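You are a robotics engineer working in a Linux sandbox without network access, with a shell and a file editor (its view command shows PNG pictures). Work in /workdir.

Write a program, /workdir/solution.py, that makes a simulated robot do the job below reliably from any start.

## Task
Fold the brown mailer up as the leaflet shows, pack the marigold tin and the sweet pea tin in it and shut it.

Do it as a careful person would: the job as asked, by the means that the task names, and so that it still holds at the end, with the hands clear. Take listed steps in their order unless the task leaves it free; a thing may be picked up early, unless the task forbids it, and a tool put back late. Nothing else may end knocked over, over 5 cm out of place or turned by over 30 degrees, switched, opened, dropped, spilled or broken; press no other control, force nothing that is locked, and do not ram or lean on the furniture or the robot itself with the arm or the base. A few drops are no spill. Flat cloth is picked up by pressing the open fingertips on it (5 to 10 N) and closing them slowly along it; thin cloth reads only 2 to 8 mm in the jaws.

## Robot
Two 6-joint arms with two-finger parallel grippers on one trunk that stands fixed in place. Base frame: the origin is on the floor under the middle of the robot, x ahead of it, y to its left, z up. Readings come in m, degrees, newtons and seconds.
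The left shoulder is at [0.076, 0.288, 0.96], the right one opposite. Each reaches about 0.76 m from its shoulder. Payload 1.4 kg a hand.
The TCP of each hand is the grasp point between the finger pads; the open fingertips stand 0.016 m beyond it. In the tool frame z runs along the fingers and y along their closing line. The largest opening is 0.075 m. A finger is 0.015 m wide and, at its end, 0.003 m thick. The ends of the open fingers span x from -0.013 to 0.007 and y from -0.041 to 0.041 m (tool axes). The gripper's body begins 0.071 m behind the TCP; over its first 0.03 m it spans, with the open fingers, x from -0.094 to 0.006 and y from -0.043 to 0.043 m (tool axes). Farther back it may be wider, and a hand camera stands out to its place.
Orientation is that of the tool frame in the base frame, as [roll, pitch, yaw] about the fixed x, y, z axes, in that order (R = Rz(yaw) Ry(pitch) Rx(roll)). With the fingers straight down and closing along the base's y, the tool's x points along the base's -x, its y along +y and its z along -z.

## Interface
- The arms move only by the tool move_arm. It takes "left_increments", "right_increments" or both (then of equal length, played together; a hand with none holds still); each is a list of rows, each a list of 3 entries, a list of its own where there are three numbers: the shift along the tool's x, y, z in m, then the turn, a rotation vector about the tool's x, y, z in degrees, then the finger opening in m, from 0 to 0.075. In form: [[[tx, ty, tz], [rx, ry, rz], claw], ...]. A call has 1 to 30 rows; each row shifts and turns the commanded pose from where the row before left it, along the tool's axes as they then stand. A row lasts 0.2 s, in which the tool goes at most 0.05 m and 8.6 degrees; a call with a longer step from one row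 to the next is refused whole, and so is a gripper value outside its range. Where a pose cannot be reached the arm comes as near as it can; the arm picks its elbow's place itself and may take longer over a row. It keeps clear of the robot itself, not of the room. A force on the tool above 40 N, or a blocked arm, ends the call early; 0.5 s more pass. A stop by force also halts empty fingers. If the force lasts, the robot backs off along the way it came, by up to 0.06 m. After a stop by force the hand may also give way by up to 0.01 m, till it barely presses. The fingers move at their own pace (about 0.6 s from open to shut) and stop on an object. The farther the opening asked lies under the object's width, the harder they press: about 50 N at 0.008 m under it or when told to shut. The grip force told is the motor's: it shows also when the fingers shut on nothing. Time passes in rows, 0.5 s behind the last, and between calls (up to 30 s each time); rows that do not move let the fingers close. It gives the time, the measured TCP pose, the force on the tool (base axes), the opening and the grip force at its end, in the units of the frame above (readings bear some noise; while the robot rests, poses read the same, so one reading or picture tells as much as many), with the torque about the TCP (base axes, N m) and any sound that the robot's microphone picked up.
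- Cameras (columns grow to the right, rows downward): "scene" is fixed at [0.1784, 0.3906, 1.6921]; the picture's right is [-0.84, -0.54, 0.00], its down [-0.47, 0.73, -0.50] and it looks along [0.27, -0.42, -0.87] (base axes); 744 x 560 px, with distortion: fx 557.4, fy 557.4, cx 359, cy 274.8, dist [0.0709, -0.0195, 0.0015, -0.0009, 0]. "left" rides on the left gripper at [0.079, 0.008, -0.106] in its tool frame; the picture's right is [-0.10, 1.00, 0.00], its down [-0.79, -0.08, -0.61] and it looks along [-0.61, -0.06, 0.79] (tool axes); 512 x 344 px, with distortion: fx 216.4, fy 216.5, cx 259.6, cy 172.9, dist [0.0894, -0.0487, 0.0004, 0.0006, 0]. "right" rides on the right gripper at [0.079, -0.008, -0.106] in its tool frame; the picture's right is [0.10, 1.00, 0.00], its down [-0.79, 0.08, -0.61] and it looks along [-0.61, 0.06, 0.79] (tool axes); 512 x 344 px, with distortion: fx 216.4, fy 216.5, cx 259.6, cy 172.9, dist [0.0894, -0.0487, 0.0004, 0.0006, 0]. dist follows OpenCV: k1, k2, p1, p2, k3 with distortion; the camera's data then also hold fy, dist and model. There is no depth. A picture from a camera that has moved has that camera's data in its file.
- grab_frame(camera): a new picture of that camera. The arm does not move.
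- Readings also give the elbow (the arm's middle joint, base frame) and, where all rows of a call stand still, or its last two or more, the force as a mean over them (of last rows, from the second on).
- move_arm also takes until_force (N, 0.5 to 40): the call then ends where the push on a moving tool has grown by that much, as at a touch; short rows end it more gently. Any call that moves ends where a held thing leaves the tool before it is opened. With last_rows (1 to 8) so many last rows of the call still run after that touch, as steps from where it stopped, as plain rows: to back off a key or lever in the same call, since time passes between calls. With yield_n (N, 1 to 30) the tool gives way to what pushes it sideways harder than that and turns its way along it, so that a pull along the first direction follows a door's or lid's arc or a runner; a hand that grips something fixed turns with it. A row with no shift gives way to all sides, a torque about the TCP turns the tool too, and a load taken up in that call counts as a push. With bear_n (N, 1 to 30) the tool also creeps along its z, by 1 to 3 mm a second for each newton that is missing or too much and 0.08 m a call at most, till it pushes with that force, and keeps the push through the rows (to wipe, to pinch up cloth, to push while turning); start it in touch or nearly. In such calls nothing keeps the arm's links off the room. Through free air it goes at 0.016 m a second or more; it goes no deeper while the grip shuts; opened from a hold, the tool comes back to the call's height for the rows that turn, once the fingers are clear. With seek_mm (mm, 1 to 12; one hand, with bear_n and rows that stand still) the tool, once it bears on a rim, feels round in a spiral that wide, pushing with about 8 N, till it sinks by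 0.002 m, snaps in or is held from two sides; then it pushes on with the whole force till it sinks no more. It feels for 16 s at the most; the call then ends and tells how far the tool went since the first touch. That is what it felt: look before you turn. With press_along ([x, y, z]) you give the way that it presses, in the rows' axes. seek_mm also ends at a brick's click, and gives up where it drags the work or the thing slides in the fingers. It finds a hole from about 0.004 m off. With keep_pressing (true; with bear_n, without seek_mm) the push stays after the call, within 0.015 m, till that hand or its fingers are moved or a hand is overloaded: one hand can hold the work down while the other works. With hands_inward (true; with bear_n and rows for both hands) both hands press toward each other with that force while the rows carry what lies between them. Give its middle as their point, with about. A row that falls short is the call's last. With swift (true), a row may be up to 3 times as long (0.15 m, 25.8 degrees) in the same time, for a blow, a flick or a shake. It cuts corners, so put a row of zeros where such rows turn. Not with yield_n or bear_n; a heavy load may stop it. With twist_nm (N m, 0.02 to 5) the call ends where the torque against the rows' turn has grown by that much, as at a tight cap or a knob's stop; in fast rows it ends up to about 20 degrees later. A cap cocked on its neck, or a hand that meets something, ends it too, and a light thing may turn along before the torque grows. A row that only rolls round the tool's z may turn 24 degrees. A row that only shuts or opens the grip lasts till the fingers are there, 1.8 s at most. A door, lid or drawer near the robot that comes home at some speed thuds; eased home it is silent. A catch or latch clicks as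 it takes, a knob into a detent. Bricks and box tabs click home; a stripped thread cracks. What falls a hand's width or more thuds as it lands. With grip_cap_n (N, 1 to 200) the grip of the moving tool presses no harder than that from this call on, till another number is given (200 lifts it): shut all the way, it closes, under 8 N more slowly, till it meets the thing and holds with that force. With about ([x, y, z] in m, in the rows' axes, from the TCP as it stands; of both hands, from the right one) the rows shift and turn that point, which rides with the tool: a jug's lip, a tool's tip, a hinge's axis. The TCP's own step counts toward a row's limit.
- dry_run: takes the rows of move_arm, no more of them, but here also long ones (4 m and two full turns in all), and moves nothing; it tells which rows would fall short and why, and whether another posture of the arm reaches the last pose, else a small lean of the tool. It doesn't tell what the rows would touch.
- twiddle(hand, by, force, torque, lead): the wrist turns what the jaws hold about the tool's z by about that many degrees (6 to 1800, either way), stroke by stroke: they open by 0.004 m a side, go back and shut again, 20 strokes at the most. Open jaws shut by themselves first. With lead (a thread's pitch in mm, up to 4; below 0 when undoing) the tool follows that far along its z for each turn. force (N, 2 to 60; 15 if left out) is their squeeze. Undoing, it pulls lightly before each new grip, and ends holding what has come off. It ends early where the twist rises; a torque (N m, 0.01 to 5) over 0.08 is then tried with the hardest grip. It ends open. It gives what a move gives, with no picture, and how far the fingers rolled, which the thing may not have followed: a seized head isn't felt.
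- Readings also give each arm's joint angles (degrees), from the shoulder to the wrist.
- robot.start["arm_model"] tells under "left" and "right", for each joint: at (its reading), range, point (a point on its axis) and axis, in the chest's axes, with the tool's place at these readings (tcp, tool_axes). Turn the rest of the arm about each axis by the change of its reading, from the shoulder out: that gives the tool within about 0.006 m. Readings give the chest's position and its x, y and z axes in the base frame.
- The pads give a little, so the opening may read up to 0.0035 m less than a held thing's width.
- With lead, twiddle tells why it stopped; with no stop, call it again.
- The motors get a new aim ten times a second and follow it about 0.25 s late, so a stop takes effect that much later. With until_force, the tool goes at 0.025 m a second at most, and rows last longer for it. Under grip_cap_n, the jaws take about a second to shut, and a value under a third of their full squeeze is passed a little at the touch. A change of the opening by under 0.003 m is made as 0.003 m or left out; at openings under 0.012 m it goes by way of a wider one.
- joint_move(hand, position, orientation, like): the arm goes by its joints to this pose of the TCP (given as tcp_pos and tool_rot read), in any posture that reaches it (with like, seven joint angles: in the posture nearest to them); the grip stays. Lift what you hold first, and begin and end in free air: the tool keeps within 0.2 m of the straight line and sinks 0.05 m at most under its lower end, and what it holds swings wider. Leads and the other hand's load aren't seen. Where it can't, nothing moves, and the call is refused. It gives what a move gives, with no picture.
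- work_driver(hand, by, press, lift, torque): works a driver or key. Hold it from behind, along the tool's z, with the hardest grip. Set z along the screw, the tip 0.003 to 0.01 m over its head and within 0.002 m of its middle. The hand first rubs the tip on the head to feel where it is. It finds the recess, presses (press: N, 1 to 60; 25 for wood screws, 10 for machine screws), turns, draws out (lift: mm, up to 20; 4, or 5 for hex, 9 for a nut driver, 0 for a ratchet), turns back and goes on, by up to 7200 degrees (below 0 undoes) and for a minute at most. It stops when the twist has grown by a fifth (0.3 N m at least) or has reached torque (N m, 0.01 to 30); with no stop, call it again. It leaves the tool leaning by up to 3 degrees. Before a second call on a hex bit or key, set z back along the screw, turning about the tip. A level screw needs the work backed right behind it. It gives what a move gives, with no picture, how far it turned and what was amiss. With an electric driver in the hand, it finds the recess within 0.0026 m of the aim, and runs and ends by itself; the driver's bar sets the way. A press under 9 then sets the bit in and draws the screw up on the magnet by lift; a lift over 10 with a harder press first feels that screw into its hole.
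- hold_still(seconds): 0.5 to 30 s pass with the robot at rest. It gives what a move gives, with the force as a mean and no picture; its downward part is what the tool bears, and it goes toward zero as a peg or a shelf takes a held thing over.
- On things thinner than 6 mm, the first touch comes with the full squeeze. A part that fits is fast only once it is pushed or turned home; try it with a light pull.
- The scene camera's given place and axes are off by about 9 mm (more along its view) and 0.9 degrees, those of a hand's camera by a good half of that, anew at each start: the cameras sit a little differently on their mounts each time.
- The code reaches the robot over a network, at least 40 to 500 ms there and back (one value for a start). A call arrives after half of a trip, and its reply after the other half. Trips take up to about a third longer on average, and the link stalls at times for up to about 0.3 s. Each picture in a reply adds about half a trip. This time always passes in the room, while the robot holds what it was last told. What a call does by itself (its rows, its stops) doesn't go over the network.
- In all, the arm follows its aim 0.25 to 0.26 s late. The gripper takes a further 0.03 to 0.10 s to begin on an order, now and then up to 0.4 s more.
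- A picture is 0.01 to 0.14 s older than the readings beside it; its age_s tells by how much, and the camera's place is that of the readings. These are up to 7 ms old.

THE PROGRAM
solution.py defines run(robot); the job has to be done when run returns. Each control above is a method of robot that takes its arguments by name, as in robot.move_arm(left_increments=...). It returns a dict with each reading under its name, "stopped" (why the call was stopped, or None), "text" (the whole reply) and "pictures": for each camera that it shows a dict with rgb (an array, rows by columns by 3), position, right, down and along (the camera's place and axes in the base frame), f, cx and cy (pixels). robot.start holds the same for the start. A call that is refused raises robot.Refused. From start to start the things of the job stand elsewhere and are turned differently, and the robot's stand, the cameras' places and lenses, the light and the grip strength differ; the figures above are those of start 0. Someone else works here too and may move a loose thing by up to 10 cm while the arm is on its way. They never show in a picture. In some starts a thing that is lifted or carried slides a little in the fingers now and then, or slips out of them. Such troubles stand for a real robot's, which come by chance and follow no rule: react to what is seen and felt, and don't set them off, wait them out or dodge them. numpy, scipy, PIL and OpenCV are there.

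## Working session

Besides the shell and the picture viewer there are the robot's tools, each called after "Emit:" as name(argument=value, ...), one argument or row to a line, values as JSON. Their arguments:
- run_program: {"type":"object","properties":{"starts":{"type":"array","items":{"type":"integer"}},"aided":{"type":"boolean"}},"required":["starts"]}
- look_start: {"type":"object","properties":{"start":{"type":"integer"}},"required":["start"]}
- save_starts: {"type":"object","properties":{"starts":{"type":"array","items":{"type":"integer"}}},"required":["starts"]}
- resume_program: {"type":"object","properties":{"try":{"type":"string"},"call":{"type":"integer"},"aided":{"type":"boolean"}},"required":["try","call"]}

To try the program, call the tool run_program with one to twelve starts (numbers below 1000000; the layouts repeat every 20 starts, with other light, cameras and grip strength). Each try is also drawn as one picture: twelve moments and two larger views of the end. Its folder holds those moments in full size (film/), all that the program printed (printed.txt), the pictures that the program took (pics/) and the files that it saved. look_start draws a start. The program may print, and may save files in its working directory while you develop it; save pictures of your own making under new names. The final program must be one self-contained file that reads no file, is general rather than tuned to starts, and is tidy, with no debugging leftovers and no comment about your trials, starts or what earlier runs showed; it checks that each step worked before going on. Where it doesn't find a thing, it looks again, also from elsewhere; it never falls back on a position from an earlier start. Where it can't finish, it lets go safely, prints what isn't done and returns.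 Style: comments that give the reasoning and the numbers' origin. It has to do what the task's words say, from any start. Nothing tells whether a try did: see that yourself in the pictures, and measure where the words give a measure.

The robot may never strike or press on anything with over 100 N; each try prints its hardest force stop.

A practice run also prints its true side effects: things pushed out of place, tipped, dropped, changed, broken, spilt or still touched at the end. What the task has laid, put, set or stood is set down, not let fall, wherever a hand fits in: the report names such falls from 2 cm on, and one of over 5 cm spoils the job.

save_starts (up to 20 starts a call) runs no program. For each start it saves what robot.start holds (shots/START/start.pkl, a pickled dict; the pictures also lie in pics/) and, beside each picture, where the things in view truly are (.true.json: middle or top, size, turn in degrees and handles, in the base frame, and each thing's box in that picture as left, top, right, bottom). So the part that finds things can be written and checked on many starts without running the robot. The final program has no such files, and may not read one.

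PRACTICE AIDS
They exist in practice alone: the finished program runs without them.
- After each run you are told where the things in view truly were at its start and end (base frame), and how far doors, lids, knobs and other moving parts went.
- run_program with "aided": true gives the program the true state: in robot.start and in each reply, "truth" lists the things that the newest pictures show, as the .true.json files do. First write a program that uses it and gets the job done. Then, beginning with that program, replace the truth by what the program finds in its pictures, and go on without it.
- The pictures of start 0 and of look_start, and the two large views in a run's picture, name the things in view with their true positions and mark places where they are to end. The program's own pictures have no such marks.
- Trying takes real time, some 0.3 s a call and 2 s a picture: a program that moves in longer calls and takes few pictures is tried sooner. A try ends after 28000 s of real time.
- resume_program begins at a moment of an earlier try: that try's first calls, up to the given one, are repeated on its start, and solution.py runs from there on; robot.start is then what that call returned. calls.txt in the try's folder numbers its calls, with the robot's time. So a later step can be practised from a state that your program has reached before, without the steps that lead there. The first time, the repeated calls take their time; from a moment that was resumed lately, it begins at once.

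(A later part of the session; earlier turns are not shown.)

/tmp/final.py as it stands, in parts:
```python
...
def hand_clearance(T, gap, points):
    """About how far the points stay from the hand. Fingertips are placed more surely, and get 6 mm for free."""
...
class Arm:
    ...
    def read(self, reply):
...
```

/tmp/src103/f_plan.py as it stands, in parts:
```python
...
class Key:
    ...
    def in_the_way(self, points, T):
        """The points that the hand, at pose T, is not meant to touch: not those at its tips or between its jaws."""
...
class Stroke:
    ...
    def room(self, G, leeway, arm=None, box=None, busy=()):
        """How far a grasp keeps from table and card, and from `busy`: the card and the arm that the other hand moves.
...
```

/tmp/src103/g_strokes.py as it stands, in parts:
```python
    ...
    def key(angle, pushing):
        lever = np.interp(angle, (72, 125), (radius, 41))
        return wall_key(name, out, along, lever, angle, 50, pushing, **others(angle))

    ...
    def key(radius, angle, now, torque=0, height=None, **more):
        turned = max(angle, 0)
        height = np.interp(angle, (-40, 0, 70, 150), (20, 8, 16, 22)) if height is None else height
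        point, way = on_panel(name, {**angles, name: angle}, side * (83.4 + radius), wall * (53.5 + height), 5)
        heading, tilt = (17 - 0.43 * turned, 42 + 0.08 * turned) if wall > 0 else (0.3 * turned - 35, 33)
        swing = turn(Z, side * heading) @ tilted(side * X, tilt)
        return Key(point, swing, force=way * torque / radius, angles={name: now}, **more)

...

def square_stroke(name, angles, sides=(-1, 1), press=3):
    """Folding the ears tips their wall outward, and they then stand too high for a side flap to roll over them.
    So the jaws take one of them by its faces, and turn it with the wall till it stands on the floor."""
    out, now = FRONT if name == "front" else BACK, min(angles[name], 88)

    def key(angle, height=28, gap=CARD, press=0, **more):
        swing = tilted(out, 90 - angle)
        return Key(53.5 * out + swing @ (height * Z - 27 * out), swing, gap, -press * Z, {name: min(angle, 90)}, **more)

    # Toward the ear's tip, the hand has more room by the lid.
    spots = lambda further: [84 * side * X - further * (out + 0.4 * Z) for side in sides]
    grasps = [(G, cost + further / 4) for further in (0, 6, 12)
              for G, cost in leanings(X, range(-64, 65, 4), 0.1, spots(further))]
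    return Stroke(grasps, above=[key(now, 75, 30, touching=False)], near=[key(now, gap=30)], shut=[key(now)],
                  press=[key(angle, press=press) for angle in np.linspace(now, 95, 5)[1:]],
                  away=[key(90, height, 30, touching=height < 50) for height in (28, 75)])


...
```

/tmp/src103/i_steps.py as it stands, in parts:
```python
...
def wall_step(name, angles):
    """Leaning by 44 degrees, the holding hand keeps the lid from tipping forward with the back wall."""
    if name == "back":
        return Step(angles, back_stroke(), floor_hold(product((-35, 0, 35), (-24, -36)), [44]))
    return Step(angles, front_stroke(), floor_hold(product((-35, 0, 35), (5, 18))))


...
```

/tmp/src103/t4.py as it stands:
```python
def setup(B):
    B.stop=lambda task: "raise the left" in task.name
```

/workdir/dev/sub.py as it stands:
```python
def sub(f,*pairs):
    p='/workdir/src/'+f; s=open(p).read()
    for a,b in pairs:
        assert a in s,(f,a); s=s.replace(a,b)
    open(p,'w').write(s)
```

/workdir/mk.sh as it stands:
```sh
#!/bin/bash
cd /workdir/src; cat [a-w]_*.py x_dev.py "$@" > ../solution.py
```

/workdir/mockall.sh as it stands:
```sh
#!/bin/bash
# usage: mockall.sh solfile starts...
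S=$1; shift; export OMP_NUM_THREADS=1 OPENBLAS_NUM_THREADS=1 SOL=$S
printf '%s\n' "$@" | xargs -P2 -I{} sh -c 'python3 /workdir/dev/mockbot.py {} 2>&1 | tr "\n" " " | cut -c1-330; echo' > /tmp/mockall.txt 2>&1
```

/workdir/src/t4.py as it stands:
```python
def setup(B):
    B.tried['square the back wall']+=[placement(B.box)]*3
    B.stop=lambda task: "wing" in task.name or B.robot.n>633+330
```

```bash
cd /workdir/src; cp /tmp/src101/{o_run,l_watch,m_mover,z1,f_plan,i_steps}.py .; python3 - <<'E'
exec(open('/workdir/dev/sub.py').read())
sub('f_plan.py',
("""        if any(hand_clearance(self.keys[2].frame @ G, 0, points[::8]) + spare < 3 for points, spare in busy):
""","""        key, T = self.keys[2], self.keys[2].frame @ G
        if any(hand_clearance(T, 0, key.in_the_way(points[::8], T)) + spare < 3 for points, spare in busy):
"""))
sub('i_steps.py',("A holding hand at 44 degrees leaves the lid leaning back by 10, which all later steps need for room.","Leaning by 44 degrees, the holding hand keeps the lid from tipping forward with the back wall."))
sub('g_strokes.py',("def square_stroke(name, angles, sides=(-1, 1), press=3):","def square_stroke(name, angles):"),
("[84 * side * X - further * (out + 0.4 * Z) for side in sides]","[u * X - further * (out + 0.4 * Z) for u in (-84, 84)]"),("key(angle, press=press)","key(angle, press=3)"))
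E
cd ..; diff -r /tmp/src103 src -x y_ck.py -x t4.py | grep -c '^[<>]'; cat src/[a-w]_*.py > /tmp/final.py; wc /tmp/final.py; awk 'length>120' /tmp/final.py; python3 -m pyflakes /tmp/final.py 2>&1 | head; grep -nEi "\b(trial|starts?|runs? (show|had)|earlier|debug|todo|truth|practice|sim)\b|open\(|pickle" /tmp/final.py | cut -c1-170; grep -n "print(" /tmp/final.py | cut -c1-150; sed -n 1,40p /tmp/final.py
python3 - <<'E'
import ast,re
s=open('/tmp/final.py').read(); t=ast.parse(s)
names=[n.name for n in ast.walk(t) if isinstance(n,(ast.FunctionDef,ast.ClassDef))]+[x.id for n in t.body if isinstance(n,ast.Assign) for tg in n.targets for x in ast.walk(tg) if isinstance(x,ast.Name)]+[(a.asname or a.name) for n in t.body if isinstance(n,(ast.Import,ast.ImportFrom)) for a in n.names]
print('unused:',[n for n in set(names) if len(re.findall(r'\b'+re.escape(n)+r'\b',s))<2])
E
```

```text
40
  2854  19656 149753 /tmp/final.py
python3.13: No module named pyflakes
221:    def __init__(self, start, hand):
222:        model = start["arm_model"][hand]
223:        chest = pose(1000 * np.array(start["chest position"]), np.array(start["chest axes"]).T)
329:        self.chain = Chain(robot.start, hand)
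334:        self.read(robot.start)
339:        self.mount = self.given_mount = inverse(self.told) @ camera_pose(robot.start["pictures"][hand])
807:        start, rays = (eye - origin) @ R, (points - eye) @ R
808:        reach = (CARD / 2 - start[..., 2]) / np.where(rays[..., 2] == 0, 1e-9, rays[..., 2])
809:        met = (reach > 0) & (label_at(start + reach[..., None] * rays) == np.arange(len(R))[:, None])
1396:    """Starts a flap that lies flat. One fingertip presses the card at the crease, the other stands on the table
1422:    # The crease takes about 50 N mm to start and twice that when folded right over; past 140 degrees
2048:        self.scene, self.casts = camera_pose(robot.start["pictures"]["scene"]), defaultdict(list)
2286:        """Looks at the blank in a posture that differs as much as may be from the earlier ones.
2822:            self.passed.update(earlier.name for earlier in self.tasks[:self.tasks.index(task)])
2155:                print(f"Looking again: {trouble}.")
2828:                print(f"Could not {task.name}: {trouble}.")
2852:        print(f"Stopped: {trouble}. Not done: {', '.join(task.name for task in job.undone())}.")
"""Folds the brown mailer as its leaflet shows, packs the marigold tin and the sweet pea tin in it, and shuts it.

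The mailer is modelled as flat panels on creases. Fitting that model's edges to the pictures tells where it lies and how
far each crease is folded. The job is a list of tasks in the leaflet's order, each with a test on those folds. The
program does the first task that the pictures show to be undone and then looks again. So a fold that misses or springs
back, a thing that is moved and a tin that slips are all dealt with alike.

Where the numbers come from: the robot's follow from its description and its arm model. The sizes of table, mailer,
tins, board and leaflet are measured ones. A crease gives elastically for about 15 degrees and keeps 0.62 of what it is
bent beyond that, which says how far each one has to be overfolded. Forces are a crease's torque over the lever at hand,
and clearances allow for the few mm by which a calibrated hand is still off.

Lengths are in mm, angles in degrees and forces in N; the robot's metres are converted where they come in.
"""
import re
from collections import defaultdict, namedtuple
from contextlib import contextmanager, suppress
from copy import copy
from functools import cache, partial
from itertools import chain, compress, product, takewhile
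from operator import attrgetter, itemgetter

import cv2
import numpy as np
from scipy.ndimage import minimum_filter1d
from scipy.optimize import least_squares
from scipy.spatial.distance import cdist
from scipy.spatial.transform import Rotation


class Trouble(Exception):
    """A step did not work out."""


class NoWay(Trouble):
    """A move could not be planned; nothing has moved."""


# ---- Geometry: a pose is a 4 x 4 matrix ----

unused: []
```

```bash
cd /workdir; python3 - <<'E'
import symtable,builtins
s=open('/tmp/final.py').read(); top=symtable.symtable(s,'f','exec'); G={x.get_name() for x in top.get_symbols() if x.is_assigned() or x.is_imported() or x.is_namespace()}|set(dir(builtins))
def walk(t):
    for x in t.get_symbols():
        if x.is_global() and x.is_referenced() and x.get_name() not in G: print('undefined',t.get_name(),x.get_name())
    for c in t.get_children(): walk(c)
walk(top)
E
time ./mockall.sh /tmp/final.py 10 19; cat /tmp/mockall.txt; cp /tmp/final.py solution.py
```

```text
Traceback (most recent call last):   File "/workdir/dev/mockbot.py", line 47, in <module>     M=Mock(n); t=time.time(); LOG.clear(); W.states.clear(); os.makedirs(f'/tmp/mock/{n}',exist_ok=True); os.chdir(f'/tmp/mock/{n}')                               ^^^ NameError: name 'LOG' is not defined 

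Traceback (most recent call last):   File "/workdir/dev/mockbot.py", line 47, in <module>     M=Mock(n); t=time.time(); LOG.clear(); W.states.clear(); os.makedirs(f'/tmp/mock/{n}',exist_ok=True); os.chdir(f'/tmp/mock/{n}')                               ^^^ NameError: name 'LOG' is not defined 

real	0m1.050s
user	0m1.145s
sys	0m0.145s
```

```bash
cd /workdir; sed -n '1,6p;36,52p' dev/mockbot.py | cut -c1-220
```

```text
# kinematic stand-in with drawn pictures: catches Python errors before a real try
import sys,os,pickle,runpy,io,contextlib,numpy as np,cv2,time,glob,json
from scipy.spatial.transform import Rotation
g=runpy.run_path(os.environ.get('SOL','/workdir/solution.py'))['run'].__globals__; globals().update({k:v for k,v in g.items() if not k.startswith('__')})
class Mock:
    mock=True; Refused=OSError
            for n,T in panel_poses(s.angles).items(): poly(apply(s.box@T,RIMS[n]),(200,168,130))
            if 'marigold tin' in s.tr and 'sweet pea tin' in s.tr:
                cs=[np.array(s.tr[n]['centre'])*1e3 for n in TINS]; poly(apply(placed(*(cs[0]+cs[1])[:2]/2,angle_of(*(cs[0]-cs[1])[:2])+90),[(55,100,11),(-55,100,11),(-55,-100,11),(55,-100,11)]),(200,168,130))
                for c,col in zip(cs,((235,120,45),(130,80,170))): poly(c+ring(26.5,13),col)
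            for sd in(-1,1): poly(apply(s.T[camera],[(6.2,sd*(s.op[camera]*500+y),z) for y,z in((0,16),(2.4,16),(25,-45),(0,-45))]),(50,50,50))
            p['rgb']=im
        return dict(pictures={camera:p},truth=list(s.tr.values()))
os.makedirs('/tmp/mock',exist_ok=True); os.chdir('/tmp/mock')
Arm.settle=lambda s,tolerance=0:None; Arm.learn=lambda s,b:None; Arm.command_for=lambda s,q,push:s.chain.forward(q)
if __name__=='__main__':
  for n in [int(a) for a in sys.argv[1:] if a!='-v']:
    M=Mock(n); t=time.time(); LOG.clear(); W.states.clear(); os.makedirs(f'/tmp/mock/{n}',exist_ok=True); os.chdir(f'/tmp/mock/{n}')
    try: run(M)
    except Exception:
        import traceback; e=sys.exc_info(); print([(f.name,f.line[:100]) for f in traceback.extract_tb(e[2])][-3:],repr(e[1]))
    print(open('story.txt').read() if '-v' in sys.argv else '','mock',n,'sim %.0f s, %d calls, %d pics, cpu %.0f s'%(M.t,M.calls,M.npics,time.time()-t))
```

```bash
cd /workdir; ./mk.sh z1.py; cp solution.py /tmp/solA.py; cp /tmp/final.py solution.py; time ./mockall.sh /tmp/solA.py 10 19; cat /tmp/mockall.txt; cmp solution.py <(cat src/[a-w]_*.py) && echo final-in-place
```

```text
DONE 573 calls, cpu 169 again: {} help 0  mock 19 sim 1478 s, 545 calls, 28 pics, cpu 218 s 

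DONE 531 calls, cpu 210 again: {} help 0  mock 10 sim 1408 s, 503 calls, 28 pics, cpu 253 s 

final-in-place
real	4m14.308s
user	6m10.918s
sys	0m9.447s
```

Emit:
run_program(
  starts=[160,161,162,163,164,165,166,167,168,169,170,171],
)

```text
start 160: the program ran to its end; ended at 2770 s after 1029 calls; force stops 0; side effects: none; picture: runs/105_start160/film.png
truly, at the start (base frame, m): brown mailer middle [0.374, 0.116, 0.741], turned -60.0 degrees; marigold tin middle [0.531, -0.302, 0.764], turned 38.0 degrees; brown mailer inside top [0.378, 0.118, 0.742], turned -60.0 degrees; sweet pea tin middle [0.469, -0.234, 0.764], turned 47.0 degrees; brown mailer front wall middle [0.306, 0.077, 0.741], turned to 0.0 degrees (shut 90.0, open 0.0); brown mailer left front ear middle [0.254, 0.17, 0.741], turned to -0.0 degrees (shut 90.0, open 0.0); brown mailer right front ear middle [0.36, -0.015, 0.741], turned to -0.0 degrees (shut 90.0, open 0.0); brown mailer left outer wall middle [0.319, 0.213, 0.741], turned to -0.0 degrees (shut 90.0, open 0.0); brown mailer left wall top middle [0.304, 0.238, 0.741], turned to 0.0 degrees (shut 90.0, open 0.0); brown mailer right outer wall middle [0.43, 0.019, 0.741], turned to -0.0 degrees (shut 90.0, open 0.0); brown mailer left inner wall middle [0.291, 0.262, 0.741], turned to 0.0 degrees (shut 90.0, open 0.0); brown mailer back wall middle [0.443, 0.156, 0.741], turned to -0.0 degrees (shut 90.0, open 0.0); brown mailer right wall top middle [0.444, -0.006, 0.741], turned to 0.0 degrees (shut 90.0, open 0.0); brown mailer left back ear middle [0.389, 0.247, 0.741], turned to 0.0 degrees (shut 90.0, open 0.0); brown mailer right inner wall middle [0.458, -0.03, 0.741], turned to 0.0 degrees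 (shut 90.0, open 0.0); brown mailer right back ear middle [0.495, 0.062, 0.741], turned to 0.0 degrees (shut 90.0, open 0.0)
truly, at the end (base frame, m): seed tin board middle [0.5, -0.268, 0.745], turned 42.0 degrees
truly, parts that move: brown mailer front wall turns from 90 (shut) to 0 (open) degrees: 0 at the start, 0 to 163.1 on the way, 89.1 at the end; brown mailer left front ear turns from 90 (shut) to 0 (open) degrees: -0 at the start, -73.3 to 166.1 on the way, 89.5 at the end; brown mailer right front ear turns from 90 (shut) to 0 (open) degrees: -0 at the start, -73.3 to 157 on the way, 89.5 at the end; brown mailer left outer wall turns from 90 (shut) to 0 (open) degrees: -0 at the start, -0.1 to 90.5 on the way, 89.5 at the end; brown mailer left wall top turns from 90 (shut) to 0 (open) degrees: 0 at the start, -0.4 to 102.2 on the way, 87.8 at the end; brown mailer right outer wall turns from 90 (shut) to 0 (open) degrees: -0 at the start, -0.1 to 90.5 on the way, 89.5 at the end; brown mailer left inner wall turns from 90 (shut) to 0 (open) degrees: 0 at the start, -0.4 to 95.5 on the way, 91.9 at the end; brown mailer back wall turns from 90 (shut) to 0 (open) degrees: -0 at the start, -0 to 163 on the way, 91.4 at the end

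start 161: the program ran to its end; ended at 2973 s after 1119 calls; force stops 0; side effects: none; picture: runs/105_start161/film.png
truly, at the start (base frame, m): brown mailer middle [0.205, 0.174, 0.741], turned -76.0 degrees; marigold tin middle [0.243, -0.078, 0.764], turned -97.0 degrees; brown mailer inside top [0.209, 0.175, 0.742], turned -76.0 degrees; sweet pea tin middle [0.335, -0.082, 0.764], turned -88.0 degrees; brown mailer left lid wing middle [0.337, 0.306, 0.741], turned to 0.0 degrees (shut 90.0, open 0.0); brown mailer lid middle [0.358, 0.212, 0.741], turned to -0.0 degrees (shut 90.0, open 0.0); brown mailer tuck flap middle [0.431, 0.23, 0.741], turned to -0.0 degrees (shut 90.0, open 0.0); brown mailer left back ear middle [0.255, 0.296, 0.741], turned to 0.0 degrees (shut 90.0, open 0.0); brown mailer back wall middle [0.282, 0.193, 0.741], turned to -0.0 degrees (shut 90.0, open 0.0); brown mailer right lid wing middle [0.383, 0.118, 0.741], turned to 0.0 degrees (shut 90.0, open 0.0); brown mailer left outer wall middle [0.178, 0.283, 0.741], turned to -0.0 degrees (shut 90.0, open 0.0); brown mailer left wall top middle [0.172, 0.31, 0.741], turned to 0.0 degrees (shut 90.0, open 0.0); brown mailer right back ear middle [0.306, 0.089, 0.741], turned to 0.0 degrees (shut 90.0, open 0.0); brown mailer left inner wall middle [0.165, 0.338, 0.741], turned to 0.0 degrees (shut 90.0, open 0.0); mailer leaflet middle [0.643, 0.206, 0.873], turned -107.0 degrees; brown mailer right outer wall middle [0.232, 0.065, 0.741], turned to -0.0 degrees (shut 90.0, open 0.0)
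truly, at the end (base frame, m): brown mailer right wall top middle [0.266, 0.149, 0.793], turned to 87.4 degrees (shut 90.0, open 0.0); brown mailer right outer wall middle [0.264, 0.15, 0.767], turned to 89.5 degrees (shut 90.0, open 0.0); brown mailer right lid wing middle [0.273, 0.144, 0.772], turned to 96.6 degrees (shut 90.0, open 0.0); new plum jam jar middle [0.53, 0.88, 0.896], turned -10.0 degrees; yellow t-shirt middle [0.61, -0.306, 0.768], its own corners (two of the hem, then the upper outer ends) [[0.547, -0.288, 0.742], [0.576, -0.375, 0.742], [0.606, -0.402, 0.741], [0.566, -0.224, 0.741]], the middle of its top edge [0.71, -0.327, 0.742], 20% lying open; brown mailer front wall middle [0.363, 0.128, 0.767], turned to 89.4 degrees (shut 90.0, open 0.0); brown mailer tuck flap middle [0.362, 0.127, 0.766], turned to 88.3 degrees (shut 90.0, open 0.0)
truly, parts that move: brown mailer left lid wing turns from 90 (shut) to 0 (open) degrees: 0 at the start, 0 to 172 on the way, 97.3 at the end; brown mailer lid turns from 90 (shut) to 0 (open) degrees: -0 at the start, -51 to 91.2 on the way, 91.2 at the end; brown mailer tuck flap turns from 90 (shut) to 0 (open) degrees: -0 at the start, -0 to 121.7 on the way, 88.3 at the end; brown mailer left back ear turns from 90 (shut) to 0 (open) degrees: 0 at the start, -72.8 to 165.7 on the way, 89.5 at the end; brown mailer back wall turns from 90 (shut) to 0 (open) degrees: -0 at the start, -0.1 to 162.9 on the way, 91.1 at the end; brown mailer right lid wing turns from 90 (shut) to 0 (open) degrees: 0 at the start, 0 to 172 on the way, 96.6 at the end; brown mailer left outer wall turns from 90 (shut) to 0 (open) degrees: -0 at the start, -0.1 to 90.5 on the way, 89.5 at the end; brown mailer left wall top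 turns from 90 (shut) to 0 (open) degrees: 0 at the start, 0 to 101.5 on the way, 87.7 at the end

start 162: the program ran to its end; ended at 2761 s after 1031 calls; force stops 0; side effects: none; picture: runs/105_start162/film.png
truly, at the start (base frame, m): brown mailer middle [0.29, 0.258, 0.741], turned -86.0 degrees; marigold tin middle [0.412, -0.043, 0.764], turned 90.0 degrees; brown mailer inside top [0.294, 0.259, 0.742], turned -86.0 degrees; sweet pea tin middle [0.32, -0.05, 0.764], turned 99.0 degrees; brown mailer front wall middle [0.211, 0.253, 0.741], turned to 0.0 degrees (shut 90.0, open 0.0); brown mailer back wall middle [0.369, 0.264, 0.741], turned to -0.0 degrees (shut 90.0, open 0.0); brown mailer left outer wall middle [0.282, 0.37, 0.741], turned to -0.0 degrees (shut 90.0, open 0.0); brown mailer left front ear middle [0.204, 0.359, 0.741], turned to -0.0 degrees (shut 90.0, open 0.0); brown mailer left back ear middle [0.36, 0.371, 0.741], turned to 0.0 degrees (shut 90.0, open 0.0); brown mailer left wall top middle [0.28, 0.398, 0.741], turned to 0.0 degrees (shut 90.0, open 0.0); brown mailer right outer wall middle [0.298, 0.147, 0.741], turned to -0.0 degrees (shut 90.0, open 0.0); brown mailer right front ear middle [0.22, 0.146, 0.741], turned to -0.0 degrees (shut 90.0, open 0.0); brown mailer right back ear middle [0.375, 0.158, 0.741], turned to 0.0 degrees (shut 90.0, open 0.0); brown mailer left inner wall middle [0.278, 0.426, 0.741], turned to 0.0 degrees (shut 90.0, open 0.0); brown mailer right wall top middle [0.3, 0.119, 0.741], turned to 0.0 degrees (shut 90.0, open 0.0); brown mailer lid middle [0.447, 0.27, 0.741], turned to -0.0 degrees (shut 90.0, open 0.0)
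truly, at the end (base frame, m): brown mailer right wall top middle [0.265, 0.181, 0.793], turned to 88.8 degrees (shut 90.0, open 0.0); brown mailer right outer wall middle [0.263, 0.183, 0.767], turned to 89.5 degrees (shut 90.0, open 0.0); brown mailer right lid wing middle [0.271, 0.176, 0.772], turned to 97.0 degrees (shut 90.0, open 0.0); brown mailer front wall middle [0.361, 0.158, 0.767], turned to 89.4 degrees (shut 90.0, open 0.0); brown mailer tuck flap middle [0.36, 0.157, 0.766], turned to 88.3 degrees (shut 90.0, open 0.0); brown mailer lid middle [0.322, 0.121, 0.791], turned to 91.2 degrees (shut 90.0, open 0.0)
truly, parts that move: brown mailer front wall turns from 90 (shut) to 0 (open) degrees: 0 at the start, 0 to 163 on the way, 89.4 at the end; brown mailer back wall turns from 90 (shut) to 0 (open) degrees: -0 at the start, -0.1 to 163.1 on the way, 91 at the end; brown mailer left outer wall turns from 90 (shut) to 0 (open) degrees: -0 at the start, -0.1 to 90.5 on the way, 89.5 at the end; brown mailer left front ear turns from 90 (shut) to 0 (open) degrees: -0 at the start, -73.7 to 167.1 on the way, 89.5 at the end; brown mailer left back ear turns from 90 (shut) to 0 (open) degrees: 0 at the start, -72 to 167.9 on the way, 89.5 at the end; brown mailer left wall top turns from 90 (shut) to 0 (open) degrees: 0 at the start, 0 to 98.2 on the way, 87.4 at the end; brown mailer right outer wall turns from 90 (shut) to 0 (open) degrees: -0 at the start, -0.1 to 90.5 on the way, 89.5 at the end; brown mailer right front ear turns from 90 (shut) to 0 (open) degrees: -0 at the start, -73.7 to 159.4 on the way, 89.5 at the end

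start 163: the program ran to its end; ended at 2643 s after 915 calls; force stops 0; side effects: none; picture: runs/105_start163/film.png
truly, at the start (base frame, m): brown mailer middle [0.391, 0.16, 0.741], turned -121.0 degrees; marigold tin middle [0.411, -0.24, 0.764], turned -61.0 degrees; brown mailer inside top [0.394, 0.158, 0.742], turned -121.0 degrees; sweet pea tin middle [0.488, -0.19, 0.764], turned -53.0 degrees; brown mailer right front ear middle [0.269, 0.109, 0.741], turned to -0.0 degrees (shut 90.0, open 0.0); brown mailer right outer wall middle [0.333, 0.064, 0.741], turned to -0.0 degrees (shut 90.0, open 0.0); brown mailer front wall middle [0.323, 0.201, 0.741], turned to 0.0 degrees (shut 90.0, open 0.0); brown mailer right wall top middle [0.318, 0.04, 0.741], turned to 0.0 degrees (shut 90.0, open 0.0); brown mailer right inner wall middle [0.304, 0.016, 0.741], turned to 0.0 degrees (shut 90.0, open 0.0); brown mailer right back ear middle [0.402, 0.029, 0.741], turned to 0.0 degrees (shut 90.0, open 0.0); brown mailer back wall middle [0.459, 0.119, 0.741], turned to -0.0 degrees (shut 90.0, open 0.0); brown mailer left front ear middle [0.379, 0.292, 0.741], turned to -0.0 degrees (shut 90.0, open 0.0); brown mailer left outer wall middle [0.448, 0.256, 0.741], turned to -0.0 degrees (shut 90.0, open 0.0); brown mailer right lid wing middle [0.478, -0.005, 0.741], turned to 0.0 degrees (shut 90.0, open 0.0); brown mailer left wall top middle [0.463, 0.28, 0.741], turned to 0.0 degrees (shut 90.0, open 0.0); brown mailer left back ear middle [0.512, 0.211, 0.741], turned to 0.0 degrees (shut 90.0, open 0.0)
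truly, at the end (base frame, m): brown mailer left wall top middle [0.33, 0.166, 0.793], turned to 88.0 degrees (shut 90.0, open 0.0); brown mailer left outer wall middle [0.329, 0.168, 0.767], turned to 89.5 degrees (shut 90.0, open 0.0); brown mailer left inner wall middle [0.33, 0.163, 0.768], turned to 91.7 degrees (shut 90.0, open 0.0); brown mailer left lid wing middle [0.33, 0.157, 0.772], turned to 97.3 degrees (shut 90.0, open 0.0); seed tin board middle [0.449, -0.215, 0.745], turned -57.0 degrees
truly, parts that move: brown mailer right front ear turns from 90 (shut) to 0 (open) degrees: -0 at the start, -72.7 to 163.9 on the way, 89.5 at the end; brown mailer right outer wall turns from 90 (shut) to 0 (open) degrees: -0 at the start, -0.1 to 90.5 on the way, 89.5 at the end; brown mailer front wall turns from 90 (shut) to 0 (open) degrees: 0 at the start, 0 to 162.9 on the way, 89.3 at the end; brown mailer right wall top turns from 90 (shut) to 0 (open) degrees: 0 at the start, 0 to 103.4 on the way, 87.8 at the end; brown mailer right inner wall turns from 90 (shut) to 0 (open) degrees: 0 at the start, -0.2 to 96.2 on the way, 92.2 at the end; brown mailer right back ear turns from 90 (shut) to 0 (open) degrees: 0 at the start, -75.7 to 159.3 on the way, 89.5 at the end; brown mailer back wall turns from 90 (shut) to 0 (open) degrees: -0 at the start, -0 to 163.6 on the way, 91.1 at the end; brown mailer left front ear turns from 90 (shut) to 0 (open) degrees: -0 at the start, -72.7 to 169.7 on the way, 89.5 at the end

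start 164: the program ran to its end; ended at 2718 s after 1014 calls; force stops 0; side effects: none; picture: runs/105_start164/film.png
truly, at the start (base frame, m): brown mailer middle [0.36, 0.143, 0.741], turned -116.0 degrees; marigold tin middle [0.485, -0.129, 0.764], turned 65.0 degrees; brown mailer inside top [0.363, 0.141, 0.742], turned -116.0 degrees; sweet pea tin middle [0.399, -0.095, 0.764], turned 73.0 degrees; brown mailer front wall middle [0.289, 0.178, 0.741], turned to 0.0 degrees (shut 90.0, open 0.0); brown mailer back wall middle [0.431, 0.108, 0.741], turned to -0.0 degrees (shut 90.0, open 0.0); brown mailer left outer wall middle [0.409, 0.243, 0.741], turned to -0.0 degrees (shut 90.0, open 0.0); brown mailer left front ear middle [0.337, 0.273, 0.741], turned to -0.0 degrees (shut 90.0, open 0.0); brown mailer right outer wall middle [0.31, 0.043, 0.741], turned to -0.0 degrees (shut 90.0, open 0.0); brown mailer left back ear middle [0.477, 0.204, 0.741], turned to 0.0 degrees (shut 90.0, open 0.0); brown mailer left wall top middle [0.422, 0.269, 0.741], turned to 0.0 degrees (shut 90.0, open 0.0); brown mailer right front ear middle [0.242, 0.082, 0.741], turned to -0.0 degrees (shut 90.0, open 0.0); brown mailer right back ear middle [0.382, 0.013, 0.741], turned to 0.0 degrees (shut 90.0, open 0.0); brown mailer right wall top middle [0.297, 0.017, 0.741], turned to 0.0 degrees (shut 90.0, open 0.0); brown mailer left inner wall middle [0.434, 0.294, 0.741], turned to 0.0 degrees (shut 90.0, open 0.0); brown mailer lid middle [0.501, 0.073, 0.741], turned to -0.0 degrees (shut 90.0, open 0.0)
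truly, at the end (base frame, m): brown mailer right wall top middle [0.268, 0.157, 0.793], turned to 88.0 degrees (shut 90.0, open 0.0); brown mailer right outer wall middle [0.267, 0.158, 0.767], turned to 89.5 degrees (shut 90.0, open 0.0); brown mailer right lid wing middle [0.275, 0.151, 0.772], turned to 97.4 degrees (shut 90.0, open 0.0); brown mailer front wall middle [0.365, 0.135, 0.767], turned to 89.7 degrees (shut 90.0, open 0.0); brown mailer tuck flap middle [0.364, 0.133, 0.766], turned to 88.0 degrees (shut 90.0, open 0.0)
truly, parts that move: brown mailer front wall turns from 90 (shut) to 0 (open) degrees: 0 at the start, 0 to 164.1 on the way, 89.7 at the end; brown mailer back wall turns from 90 (shut) to 0 (open) degrees: -0 at the start, -0.1 to 162.8 on the way, 90.8 at the end; brown mailer left outer wall turns from 90 (shut) to 0 (open) degrees: -0 at the start, -0.1 to 90.5 on the way, 89.5 at the end; brown mailer left front ear turns from 90 (shut) to 0 (open) degrees: -0 at the start, -77.4 to 164.1 on the way, 89.5 at the end; brown mailer right outer wall turns from 90 (shut) to 0 (open) degrees: -0 at the start, -0.3 to 90.5 on the way, 89.5 at the end; brown mailer left back ear turns from 90 (shut) to 0 (open) degrees: 0 at the start, -72.2 to 168.1 on the way, 89.5 at the end; brown mailer left wall top turns from 90 (shut) to 0 (open) degrees: 0 at the start, 0 to 99.7 on the way, 87.7 at the end; brown mailer right front ear turns from 90 (shut) to 0 (open) degrees: -0 at the start, -77.4 to 161.7 on the way, 89.5 at the end

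start 165: the program ran to its end; ended at 2664 s after 991 calls; force stops 2, the hardest at 40 N; side effects: none; picture: runs/105_start165/film.png
truly, at the start (base frame, m): brown mailer middle [0.336, 0.158, 0.741], turned -87.0 degrees; marigold tin middle [0.469, -0.187, 0.764], turned 33.0 degrees; brown mailer inside top [0.34, 0.158, 0.742], turned -87.0 degrees; sweet pea tin middle [0.414, -0.113, 0.764], turned 41.0 degrees; brown mailer front wall middle [0.257, 0.153, 0.741], turned to 0.0 degrees (shut 90.0, open 0.0); brown mailer left front ear middle [0.252, 0.26, 0.741], turned to -0.0 degrees (shut 90.0, open 0.0); brown mailer left outer wall middle [0.329, 0.269, 0.741], turned to -0.0 degrees (shut 90.0, open 0.0); brown mailer left wall top middle [0.328, 0.298, 0.741], turned to 0.0 degrees (shut 90.0, open 0.0); brown mailer back wall middle [0.415, 0.162, 0.741], turned to -0.0 degrees (shut 90.0, open 0.0); brown mailer right front ear middle [0.264, 0.047, 0.741], turned to -0.0 degrees (shut 90.0, open 0.0); brown mailer left inner wall middle [0.326, 0.325, 0.741], turned to 0.0 degrees (shut 90.0, open 0.0); brown mailer left back ear middle [0.408, 0.269, 0.741], turned to 0.0 degrees (shut 90.0, open 0.0); brown mailer right outer wall middle [0.342, 0.046, 0.741], turned to -0.0 degrees (shut 90.0, open 0.0); brown mailer right wall top middle [0.344, 0.018, 0.741], turned to 0.0 degrees (shut 90.0, open 0.0); brown mailer right back ear middle [0.42, 0.056, 0.741], turned to 0.0 degrees (shut 90.0, open 0.0); brown mailer right inner wall middle [0.346, -0.01, 0.741], turned to 0.0 degrees (shut 90.0, open 0.0)
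truly, at the end (base frame, m): brown mailer right wall top middle [0.296, 0.113, 0.793], turned to 87.6 degrees (shut 90.0, open 0.0); brown mailer right outer wall middle [0.295, 0.115, 0.767], turned to 89.5 degrees (shut 90.0, open 0.0)
truly, parts that move: brown mailer front wall turns from 90 (shut) to 0 (open) degrees: 0 at the start, 0 to 163 on the way, 89.5 at the end; brown mailer left front ear turns from 90 (shut) to 0 (open) degrees: -0 at the start, -73 to 163.9 on the way, 89.5 at the end; brown mailer left outer wall turns from 90 (shut) to 0 (open) degrees: -0 at the start, -0 to 90.5 on the way, 89.5 at the end; brown mailer left wall top turns from 90 (shut) to 0 (open) degrees: 0 at the start, -0.4 to 103.1 on the way, 90.6 at the end; brown mailer back wall turns from 90 (shut) to 0 (open) degrees: -0 at the start, -0 to 163.7 on the way, 91 at the end; brown mailer right front ear turns from 90 (shut) to 0 (open) degrees: -0 at the start, -73 to 160.9 on the way, 89.5 at the end; brown mailer left inner wall turns from 90 (shut) to 0 (open) degrees: 0 at the start, -0.4 to 106.2 on the way, 89.1 at the end; brown mailer left back ear turns from 90 (shut) to 0 (open) degrees: 0 at the start, -76.3 to 172 on the way, 89.5 at the end
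Could not prise the right inner flap: the left arm stopped: stopped in row 1 (left hand): the force on the tool passed its limit at 40 N (the readings are from after the stop); the commanded pose is now the measured one.
Could not prise the front flap: the left arm stopped: stopped in row 1 (left hand): the force on the tool passed its limit at 40 N (the readings are from after the stop); the commanded pose is now the measured one.

start 166: the program ran to its end; ended at 3117 s after 1057 calls; force stops 0; side effects: none; picture: runs/105_start166/film.png
truly, at the start (base frame, m): brown mailer middle [0.439, 0.224, 0.741], turned -109.0 degrees; marigold tin middle [0.476, -0.135, 0.764], turned -60.0 degrees; brown mailer inside top [0.443, 0.223, 0.742], turned -109.0 degrees; sweet pea tin middle [0.551, -0.083, 0.764], turned -51.0 degrees; brown mailer front wall middle [0.364, 0.25, 0.741], turned to 0.0 degrees (shut 90.0, open 0.0); brown mailer right front ear middle [0.33, 0.149, 0.741], turned to -0.0 degrees (shut 90.0, open 0.0); brown mailer left front ear middle [0.401, 0.35, 0.741], turned to -0.0 degrees (shut 90.0, open 0.0); brown mailer right outer wall middle [0.402, 0.118, 0.741], turned to -0.0 degrees (shut 90.0, open 0.0); brown mailer right wall top middle [0.393, 0.091, 0.741], turned to 0.0 degrees (shut 90.0, open 0.0); brown mailer left outer wall middle [0.476, 0.33, 0.741], turned to -0.0 degrees (shut 90.0, open 0.0); brown mailer right inner wall middle [0.384, 0.065, 0.741], turned to 0.0 degrees (shut 90.0, open 0.0); brown mailer back wall middle [0.514, 0.198, 0.741], turned to -0.0 degrees (shut 90.0, open 0.0); brown mailer left wall top middle [0.485, 0.356, 0.741], turned to 0.0 degrees (shut 90.0, open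 0.0); brown mailer right back ear middle [0.477, 0.098, 0.741], turned to 0.0 degrees (shut 90.0, open 0.0); brown mailer left inner wall middle [0.494, 0.383, 0.741], turned to 0.0 degrees (shut 90.0, open 0.0); brown mailer left back ear middle [0.548, 0.299, 0.741], turned to 0.0 degrees (shut 90.0, open 0.0)
truly, at the end (base frame, m): 
truly, parts that move: brown mailer front wall turns from 90 (shut) to 0 (open) degrees: 0 at the start, 0 to 162.9 on the way, 89.3 at the end; brown mailer right front ear turns from 90 (shut) to 0 (open) degrees: -0 at the start, -72.5 to 159.9 on the way, 89.5 at the end; brown mailer left front ear turns from 90 (shut) to 0 (open) degrees: -0 at the start, -72.5 to 161.4 on the way, 89.5 at the end; brown mailer right outer wall turns from 90 (shut) to 0 (open) degrees: -0 at the start, -0.1 to 90.5 on the way, 89.5 at the end; brown mailer right wall top turns from 90 (shut) to 0 (open) degrees: 0 at the start, 0 to 103.4 on the way, 87.9 at the end; brown mailer left outer wall turns from 90 (shut) to 0 (open) degrees: -0 at the start, -0.1 to 90.5 on the way, 89.5 at the end; brown mailer right inner wall turns from 90 (shut) to 0 (open) degrees: 0 at the start, -0.5 to 102.8 on the way, 92.1 at the end; brown mailer back wall turns from 90 (shut) to 0 (open) degrees: -0 at the start, -0 to 161.8 on the way, 91.1 at the end
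Could not raise the front wall: the right arm stopped: row 26 (row 26: the arm would meet the other arm; short by 0.015 m and 2.0 degrees).

start 167: the program ran to its end; ended at 2945 s after 999 calls; force stops 0; side effects: none; picture: runs/105_start167/film.png
truly, at the start (base frame, m): brown mailer middle [0.374, 0.243, 0.741], turned -101.0 degrees; marigold tin middle [0.401, -0.098, 0.764], turned -158.0 degrees; brown mailer inside top [0.378, 0.242, 0.742], turned -101.0 degrees; sweet pea tin middle [0.442, -0.181, 0.764], turned -150.0 degrees; brown mailer front wall middle [0.296, 0.258, 0.741], turned to 0.0 degrees (shut 90.0, open 0.0); brown mailer right front ear middle [0.276, 0.153, 0.741], turned to -0.0 degrees (shut 90.0, open 0.0); brown mailer right outer wall middle [0.352, 0.133, 0.741], turned to -0.0 degrees (shut 90.0, open 0.0); brown mailer left front ear middle [0.318, 0.362, 0.741], turned to -0.0 degrees (shut 90.0, open 0.0); brown mailer left outer wall middle [0.395, 0.352, 0.741], turned to -0.0 degrees (shut 90.0, open 0.0); brown mailer right wall top middle [0.346, 0.105, 0.741], turned to 0.0 degrees (shut 90.0, open 0.0); brown mailer back wall middle [0.452, 0.227, 0.741], turned to -0.0 degrees (shut 90.0, open 0.0); brown mailer left wall top middle [0.401, 0.38, 0.741], turned to 0.0 degrees (shut 90.0, open 0.0); brown mailer right inner wall middle [0.341, 0.078, 0.741], turned to 0.0 degrees (shut 90.0, open 0.0); brown mailer right back ear middle [0.429, 0.123, 0.741], turned to 0.0 degrees (shut 90.0, open 0.0); brown mailer left back ear middle [0.471, 0.332, 0.741], turned to 0.0 degrees (shut 90.0, open 0.0); brown mailer left inner wall middle [0.406, 0.407, 0.741], turned to 0.0 degrees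 (shut 90.0, open 0.0)
truly, at the end (base frame, m): brown mailer right wall top middle [0.318, 0.155, 0.793], turned to 88.4 degrees (shut 90.0, open 0.0); brown mailer right outer wall middle [0.316, 0.157, 0.767], turned to 89.5 degrees (shut 90.0, open 0.0); brown mailer right inner wall middle [0.32, 0.153, 0.768], turned to 91.1 degrees (shut 90.0, open 0.0); brown mailer right lid wing middle [0.325, 0.15, 0.772], turned to 98.1 degrees (shut 90.0, open 0.0); seed tin board middle [0.421, -0.139, 0.745], turned -154.0 degrees
truly, parts that move: brown mailer front wall turns from 90 (shut) to 0 (open) degrees: 0 at the start, 0 to 162 on the way, 89.5 at the end; brown mailer right front ear turns from 90 (shut) to 0 (open) degrees: -0 at the start, -68.9 to 159.9 on the way, 89.5 at the end; brown mailer right outer wall turns from 90 (shut) to 0 (open) degrees: -0 at the start, -0.1 to 90.5 on the way, 89.5 at the end; brown mailer left front ear turns from 90 (shut) to 0 (open) degrees: -0 at the start, -68.9 to 166.7 on the way, 89.5 at the end; brown mailer left outer wall turns from 90 (shut) to 0 (open) degrees: -0 at the start, -0.1 to 90.5 on the way, 89.5 at the end; brown mailer right wall top turns from 90 (shut) to 0 (open) degrees: 0 at the start, 0 to 101.2 on the way, 88.4 at the end; brown mailer back wall turns from 90 (shut) to 0 (open) degrees: -0 at the start, -0 to 162.4 on the way, 91 at the end; brown mailer left wall top turns from 90 (shut) to 0 (open) degrees: 0 at the start, 0 to 103.2 on the way, 88 at the end

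start 168: the program ran to its end; ended at 2956 s after 998 calls; force stops 0; side effects: none; picture: runs/105_start168/film.png
truly, at the start (base frame, m): brown mailer middle [0.313, 0.146, 0.741], turned -103.0 degrees; marigold tin middle [0.413, -0.23, 0.764], turned -54.0 degrees; brown mailer inside top [0.316, 0.146, 0.742], turned -103.0 degrees; sweet pea tin middle [0.484, -0.171, 0.764], turned -46.0 degrees; brown mailer left outer wall middle [0.337, 0.256, 0.741], turned to -0.0 degrees (shut 90.0, open 0.0); brown mailer left back ear middle [0.412, 0.233, 0.741], turned to 0.0 degrees (shut 90.0, open 0.0); brown mailer back wall middle [0.39, 0.129, 0.741], turned to -0.0 degrees (shut 90.0, open 0.0); brown mailer left wall top middle [0.344, 0.283, 0.741], turned to 0.0 degrees (shut 90.0, open 0.0); brown mailer left front ear middle [0.26, 0.268, 0.741], turned to -0.0 degrees (shut 90.0, open 0.0); brown mailer left inner wall middle [0.35, 0.31, 0.741], turned to 0.0 degrees (shut 90.0, open 0.0); brown mailer front wall middle [0.235, 0.164, 0.741], turned to 0.0 degrees (shut 90.0, open 0.0); brown mailer left lid wing middle [0.49, 0.205, 0.741], turned to 0.0 degrees (shut 90.0, open 0.0); brown mailer lid middle [0.467, 0.112, 0.741], turned to -0.0 degrees (shut 90.0, open 0.0); brown mailer right outer wall middle [0.288, 0.037, 0.741], turned to -0.0 degrees (shut 90.0, open 0.0); brown mailer right back ear middle [0.365, 0.025, 0.741], turned to 0.0 degrees (shut 90.0, open 0.0); brown mailer right front ear middle [0.213, 0.06, 0.741], turned to -0.0 degrees (shut 90.0, open 0.0)
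truly, at the end (base frame, m): seed tin board middle [0.449, -0.2, 0.745], turned -50.0 degrees
truly, parts that move: brown mailer left outer wall turns from 90 (shut) to 0 (open) degrees: -0 at the start, -0.1 to 90.5 on the way, 89.5 at the end; brown mailer left back ear turns from 90 (shut) to 0 (open) degrees: 0 at the start, -73.5 to 169.9 on the way, 89.5 at the end; brown mailer back wall turns from 90 (shut) to 0 (open) degrees: -0 at the start, -0 to 162.9 on the way, 90.8 at the end; brown mailer left wall top turns from 90 (shut) to 0 (open) degrees: 0 at the start, 0 to 103 on the way, 90.8 at the end; brown mailer left front ear turns from 90 (shut) to 0 (open) degrees: -0 at the start, -73.1 to 171.8 on the way, 89.5 at the end; brown mailer left inner wall turns from 90 (shut) to 0 (open) degrees: 0 at the start, -0.4 to 101.4 on the way, 89 at the end; brown mailer front wall turns from 90 (shut) to 0 (open) degrees: 0 at the start, 0 to 162.9 on the way, 89.7 at the end; brown mailer left lid wing turns from 90 (shut) to 0 (open) degrees: 0 at the start, 0 to 172 on the way, 98.4 at the end

start 169: the program ran to its end; ended at 2719 s after 998 calls; force stops 0; side effects: none; picture: runs/105_start169/film.png
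truly, at the start (base frame, m): brown mailer middle [0.31, 0.165, 0.741], turned -95.0 degrees; marigold tin middle [0.437, -0.232, 0.764], turned 49.0 degrees; brown mailer inside top [0.314, 0.165, 0.742], turned -95.0 degrees; sweet pea tin middle [0.363, -0.178, 0.764], turned 58.0 degrees; brown mailer front wall middle [0.231, 0.171, 0.741], turned to 0.0 degrees (shut 90.0, open 0.0); brown mailer back wall middle [0.39, 0.159, 0.741], turned to -0.0 degrees (shut 90.0, open 0.0); seed tin board middle [0.4, -0.205, 0.745], turned 53.0 degrees; brown mailer right outer wall middle [0.301, 0.053, 0.741], turned to -0.0 degrees (shut 90.0, open 0.0); brown mailer right front ear middle [0.224, 0.065, 0.741], turned to -0.0 degrees (shut 90.0, open 0.0); brown mailer right wall top middle [0.299, 0.025, 0.741], turned to 0.0 degrees (shut 90.0, open 0.0); brown mailer right back ear middle [0.379, 0.052, 0.741], turned to 0.0 degrees (shut 90.0, open 0.0); brown mailer right inner wall middle [0.297, -0.003, 0.741], turned to 0.0 degrees (shut 90.0, open 0.0); brown mailer left outer wall middle [0.319, 0.277, 0.741], turned to -0.0 degrees (shut 90.0, open 0.0); brown mailer left front ear middle [0.241, 0.278, 0.741], turned to -0.0 degrees (shut 90.0, open 0.0); brown mailer left back ear middle [0.397, 0.265, 0.741], turned to 0.0 degrees (shut 90.0, open 0.0); brown mailer left wall top middle [0.322, 0.305, 0.741], turned to 0.0 degrees (shut 90.0, open 0.0)
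truly, at the end (base frame, m): brown mailer left wall top middle [0.301, 0.166, 0.793], turned to 87.5 degrees (shut 90.0, open 0.0); seed tin board middle [0.4, -0.205, 0.745], turned 53.0 degrees; brown mailer left outer wall middle [0.301, 0.168, 0.767], turned to 89.5 degrees (shut 90.0, open 0.0); brown mailer left lid wing middle [0.302, 0.158, 0.772], turned to 97.0 degrees (shut 90.0, open 0.0)
truly, parts that move: brown mailer front wall turns from 90 (shut) to 0 (open) degrees: 0 at the start, 0 to 162.3 on the way, 89.3 at the end; brown mailer back wall turns from 90 (shut) to 0 (open) degrees: -0 at the start, -0 to 162.8 on the way, 91.2 at the end; brown mailer right outer wall turns from 90 (shut) to 0 (open) degrees: -0 at the start, -0.4 to 90.5 on the way, 89.5 at the end; brown mailer right front ear turns from 90 (shut) to 0 (open) degrees: -0 at the start, -71.5 to 159.7 on the way, 89.5 at the end; brown mailer right wall top turns from 90 (shut) to 0 (open) degrees: 0 at the start, -0.5 to 93.1 on the way, 88.2 at the end; brown mailer right back ear turns from 90 (shut) to 0 (open) degrees: 0 at the start, -72.8 to 154.7 on the way, 89.5 at the end; brown mailer right inner wall turns from 90 (shut) to 0 (open) degrees: 0 at the start, -0.3 to 98.8 on the way, 91.8 at the end; brown mailer left outer wall turns from 90 (shut) to 0 (open) degrees: -0 at the start, -0.1 to 90.5 on the way, 89.5 at the end

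start 170: the program ran to its end; ended at 3230 s after 1113 calls; force stops 0; side effects: none; picture: runs/105_start170/film.png
truly, at the start (base frame, m): brown mailer middle [0.247, 0.114, 0.741], turned -80.0 degrees; marigold tin middle [0.261, -0.211, 0.764], turned -71.0 degrees; brown mailer inside top [0.251, 0.115, 0.742], turned -80.0 degrees; sweet pea tin middle [0.346, -0.175, 0.764], turned -63.0 degrees; seed tin board middle [0.303, -0.193, 0.745], turned -67.0 degrees; brown mailer right inner wall middle [0.275, -0.052, 0.741], turned to 0.0 degrees (shut 90.0, open 0.0); brown mailer right wall top middle [0.271, -0.024, 0.741], turned to 0.0 degrees (shut 90.0, open 0.0); brown mailer right outer wall middle [0.266, 0.004, 0.741], turned to -0.0 degrees (shut 90.0, open 0.0); brown mailer right back ear middle [0.342, 0.022, 0.741], turned to 0.0 degrees (shut 90.0, open 0.0); brown mailer right front ear middle [0.188, -0.004, 0.741], turned to -0.0 degrees (shut 90.0, open 0.0); brown mailer right lid wing middle [0.421, 0.045, 0.741], turned to 0.0 degrees (shut 90.0, open 0.0); brown mailer back wall middle [0.326, 0.127, 0.741], turned to -0.0 degrees (shut 90.0, open 0.0); brown mailer front wall middle [0.169, 0.101, 0.741], turned to 0.0 degrees (shut 90.0, open 0.0); brown mailer left outer wall middle [0.228, 0.224, 0.741], turned to -0.0 degrees (shut 90.0, open 0.0); brown mailer lid middle [0.403, 0.14, 0.741], turned to -0.0 degrees (shut 90.0, open 0.0); brown mailer left back ear middle [0.306, 0.232, 0.741], turned to 0.0 degrees (shut 90.0, open 0.0)
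truly, at the end (base frame, m): new plum jam jar middle [0.53, 0.78, 0.896], turned -10.0 degrees; yellow t-shirt middle [0.61, -0.406, 0.768], its own corners (two of the hem, then the upper outer ends) [[0.547, -0.388, 0.742], [0.575, -0.475, 0.742], [0.606, -0.502, 0.741], [0.566, -0.324, 0.741]], the middle of its top edge [0.71, -0.427, 0.742], 20% lying open; brown mailer right wall top middle [0.238, 0.18, 0.793], turned to 88.3 degrees (shut 90.0, open 0.0); seed tin board middle [0.303, -0.193, 0.745], turned -67.0 degrees; brown mailer right outer wall middle [0.236, 0.181, 0.767], turned to 89.5 degrees (shut 90.0, open 0.0); brown mailer right lid wing middle [0.245, 0.174, 0.772], turned to 99.6 degrees (shut 90.0, open 0.0); brown mailer front wall middle [0.335, 0.158, 0.767], turned to 89.6 degrees (shut 90.0, open 0.0); new apple sauce jar middle [0.63, 0.78, 0.896], turned -10.0 degrees; brown mailer tuck flap middle [0.333, 0.157, 0.766], turned to 88.0 degrees (shut 90.0, open 0.0); brown mailer lid middle [0.296, 0.12, 0.791], turned to 91.4 degrees (shut 90.0, open 0.0)
truly, parts that move: brown mailer right inner wall turns from 90 (shut) to 0 (open) degrees: 0 at the start, -0.4 to 95.8 on the way, 91.3 at the end; brown mailer right wall top turns from 90 (shut) to 0 (open) degrees: 0 at the start, -3.4 to 103.1 on the way, 88.3 at the end; brown mailer right outer wall turns from 90 (shut) to 0 (open) degrees: -0 at the start, -0.5 to 90.5 on the way, 89.5 at the end; brown mailer right back ear turns from 90 (shut) to 0 (open) degrees: 0 at the start, -68.5 to 165.6 on the way, 89.5 at the end; brown mailer right front ear turns from 90 (shut) to 0 (open) degrees: -0 at the start, -71.8 to 159.9 on the way, 89.5 at the end; brown mailer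 right lid wing turns from 90 (shut) to 0 (open) degrees: 0 at the start, 0 to 172 on the way, 99.6 at the end; brown mailer back wall turns from 90 (shut) to 0 (open) degrees: -0 at the start, -0.1 to 161.6 on the way, 90.8 at the end; brown mailer front wall turns from 90 (shut) to 0 (open) degrees: 0 at the start, 0 to 162.9 on the way, 89.6 at the end

start 171: the program ran to its end; ended at 2630 s after 966 calls; force stops 1, the hardest at 40 N; side effects: none; picture: runs/105_start171/film.png
truly, at the start (base frame, m): brown mailer middle [0.338, 0.143, 0.741], turned -93.0 degrees; marigold tin middle [0.408, -0.251, 0.764], turned -54.0 degrees; brown mailer inside top [0.342, 0.143, 0.742], turned -93.0 degrees; sweet pea tin middle [0.478, -0.191, 0.764], turned -45.0 degrees; brown mailer front wall middle [0.259, 0.147, 0.741], turned to 0.0 degrees (shut 90.0, open 0.0); brown mailer right outer wall middle [0.333, 0.031, 0.741], turned to -0.0 degrees (shut 90.0, open 0.0); brown mailer right front ear middle [0.255, 0.04, 0.741], turned to -0.0 degrees (shut 90.0, open 0.0); brown mailer right wall top middle [0.331, 0.003, 0.741], turned to 0.0 degrees (shut 90.0, open 0.0); brown mailer back wall middle [0.417, 0.139, 0.741], turned to -0.0 degrees (shut 90.0, open 0.0); brown mailer right back ear middle [0.411, 0.033, 0.741], turned to 0.0 degrees (shut 90.0, open 0.0); brown mailer right inner wall middle [0.33, -0.025, 0.741], turned to 0.0 degrees (shut 90.0, open 0.0); brown mailer left outer wall middle [0.343, 0.255, 0.741], turned to -0.0 degrees (shut 90.0, open 0.0); brown mailer left front ear middle [0.265, 0.253, 0.741], turned to -0.0 degrees (shut 90.0, open 0.0); brown mailer left back ear middle [0.421, 0.246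, 0.741], turned to 0.0 degrees (shut 90.0, open 0.0); brown mailer left wall top middle [0.345, 0.283, 0.741], turned to 0.0 degrees (shut 90.0, open 0.0); brown mailer lid middle [0.496, 0.135, 0.741], turned to -0.0 degrees (shut 90.0, open 0.0)
truly, at the end (base frame, m): seed tin board middle [0.443, -0.221, 0.745], turned -49.0 degrees; brown mailer right wall top middle [0.308, 0.127, 0.793], turned to 88.3 degrees (shut 90.0, open 0.0); brown mailer right outer wall middle [0.307, 0.129, 0.767], turned to 89.5 degrees (shut 90.0, open 0.0); brown mailer right lid wing middle [0.313, 0.12, 0.774], turned to 96.8 degrees (shut 90.0, open 0.0)
truly, parts that move: brown mailer front wall turns from 90 (shut) to 0 (open) degrees: 0 at the start, 0 to 162.6 on the way, 89.5 at the end; brown mailer right outer wall turns from 90 (shut) to 0 (open) degrees: -0 at the start, -0.1 to 90.5 on the way, 89.5 at the end; brown mailer right front ear turns from 90 (shut) to 0 (open) degrees: -0 at the start, -71.4 to 158.6 on the way, 89.5 at the end; brown mailer right wall top turns from 90 (shut) to 0 (open) degrees: 0 at the start, 0 to 103.4 on the way, 88.3 at the end; brown mailer back wall turns from 90 (shut) to 0 (open) degrees: -0 at the start, -0.1 to 164.1 on the way, 91 at the end; brown mailer right back ear turns from 90 (shut) to 0 (open) degrees: 0 at the start, -77.8 to 160.6 on the way, 89.5 at the end; brown mailer right inner wall turns from 90 (shut) to 0 (open) degrees: 0 at the start, -0.2 to 105.4 on the way, 91.8 at the end; brown mailer left outer wall turns from 90 (shut) to 0 (open) degrees: -0 at the start, -0.1 to 90.5 on the way, 89.4 at the end
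Could not shut the lid: the box is not where it was.
```

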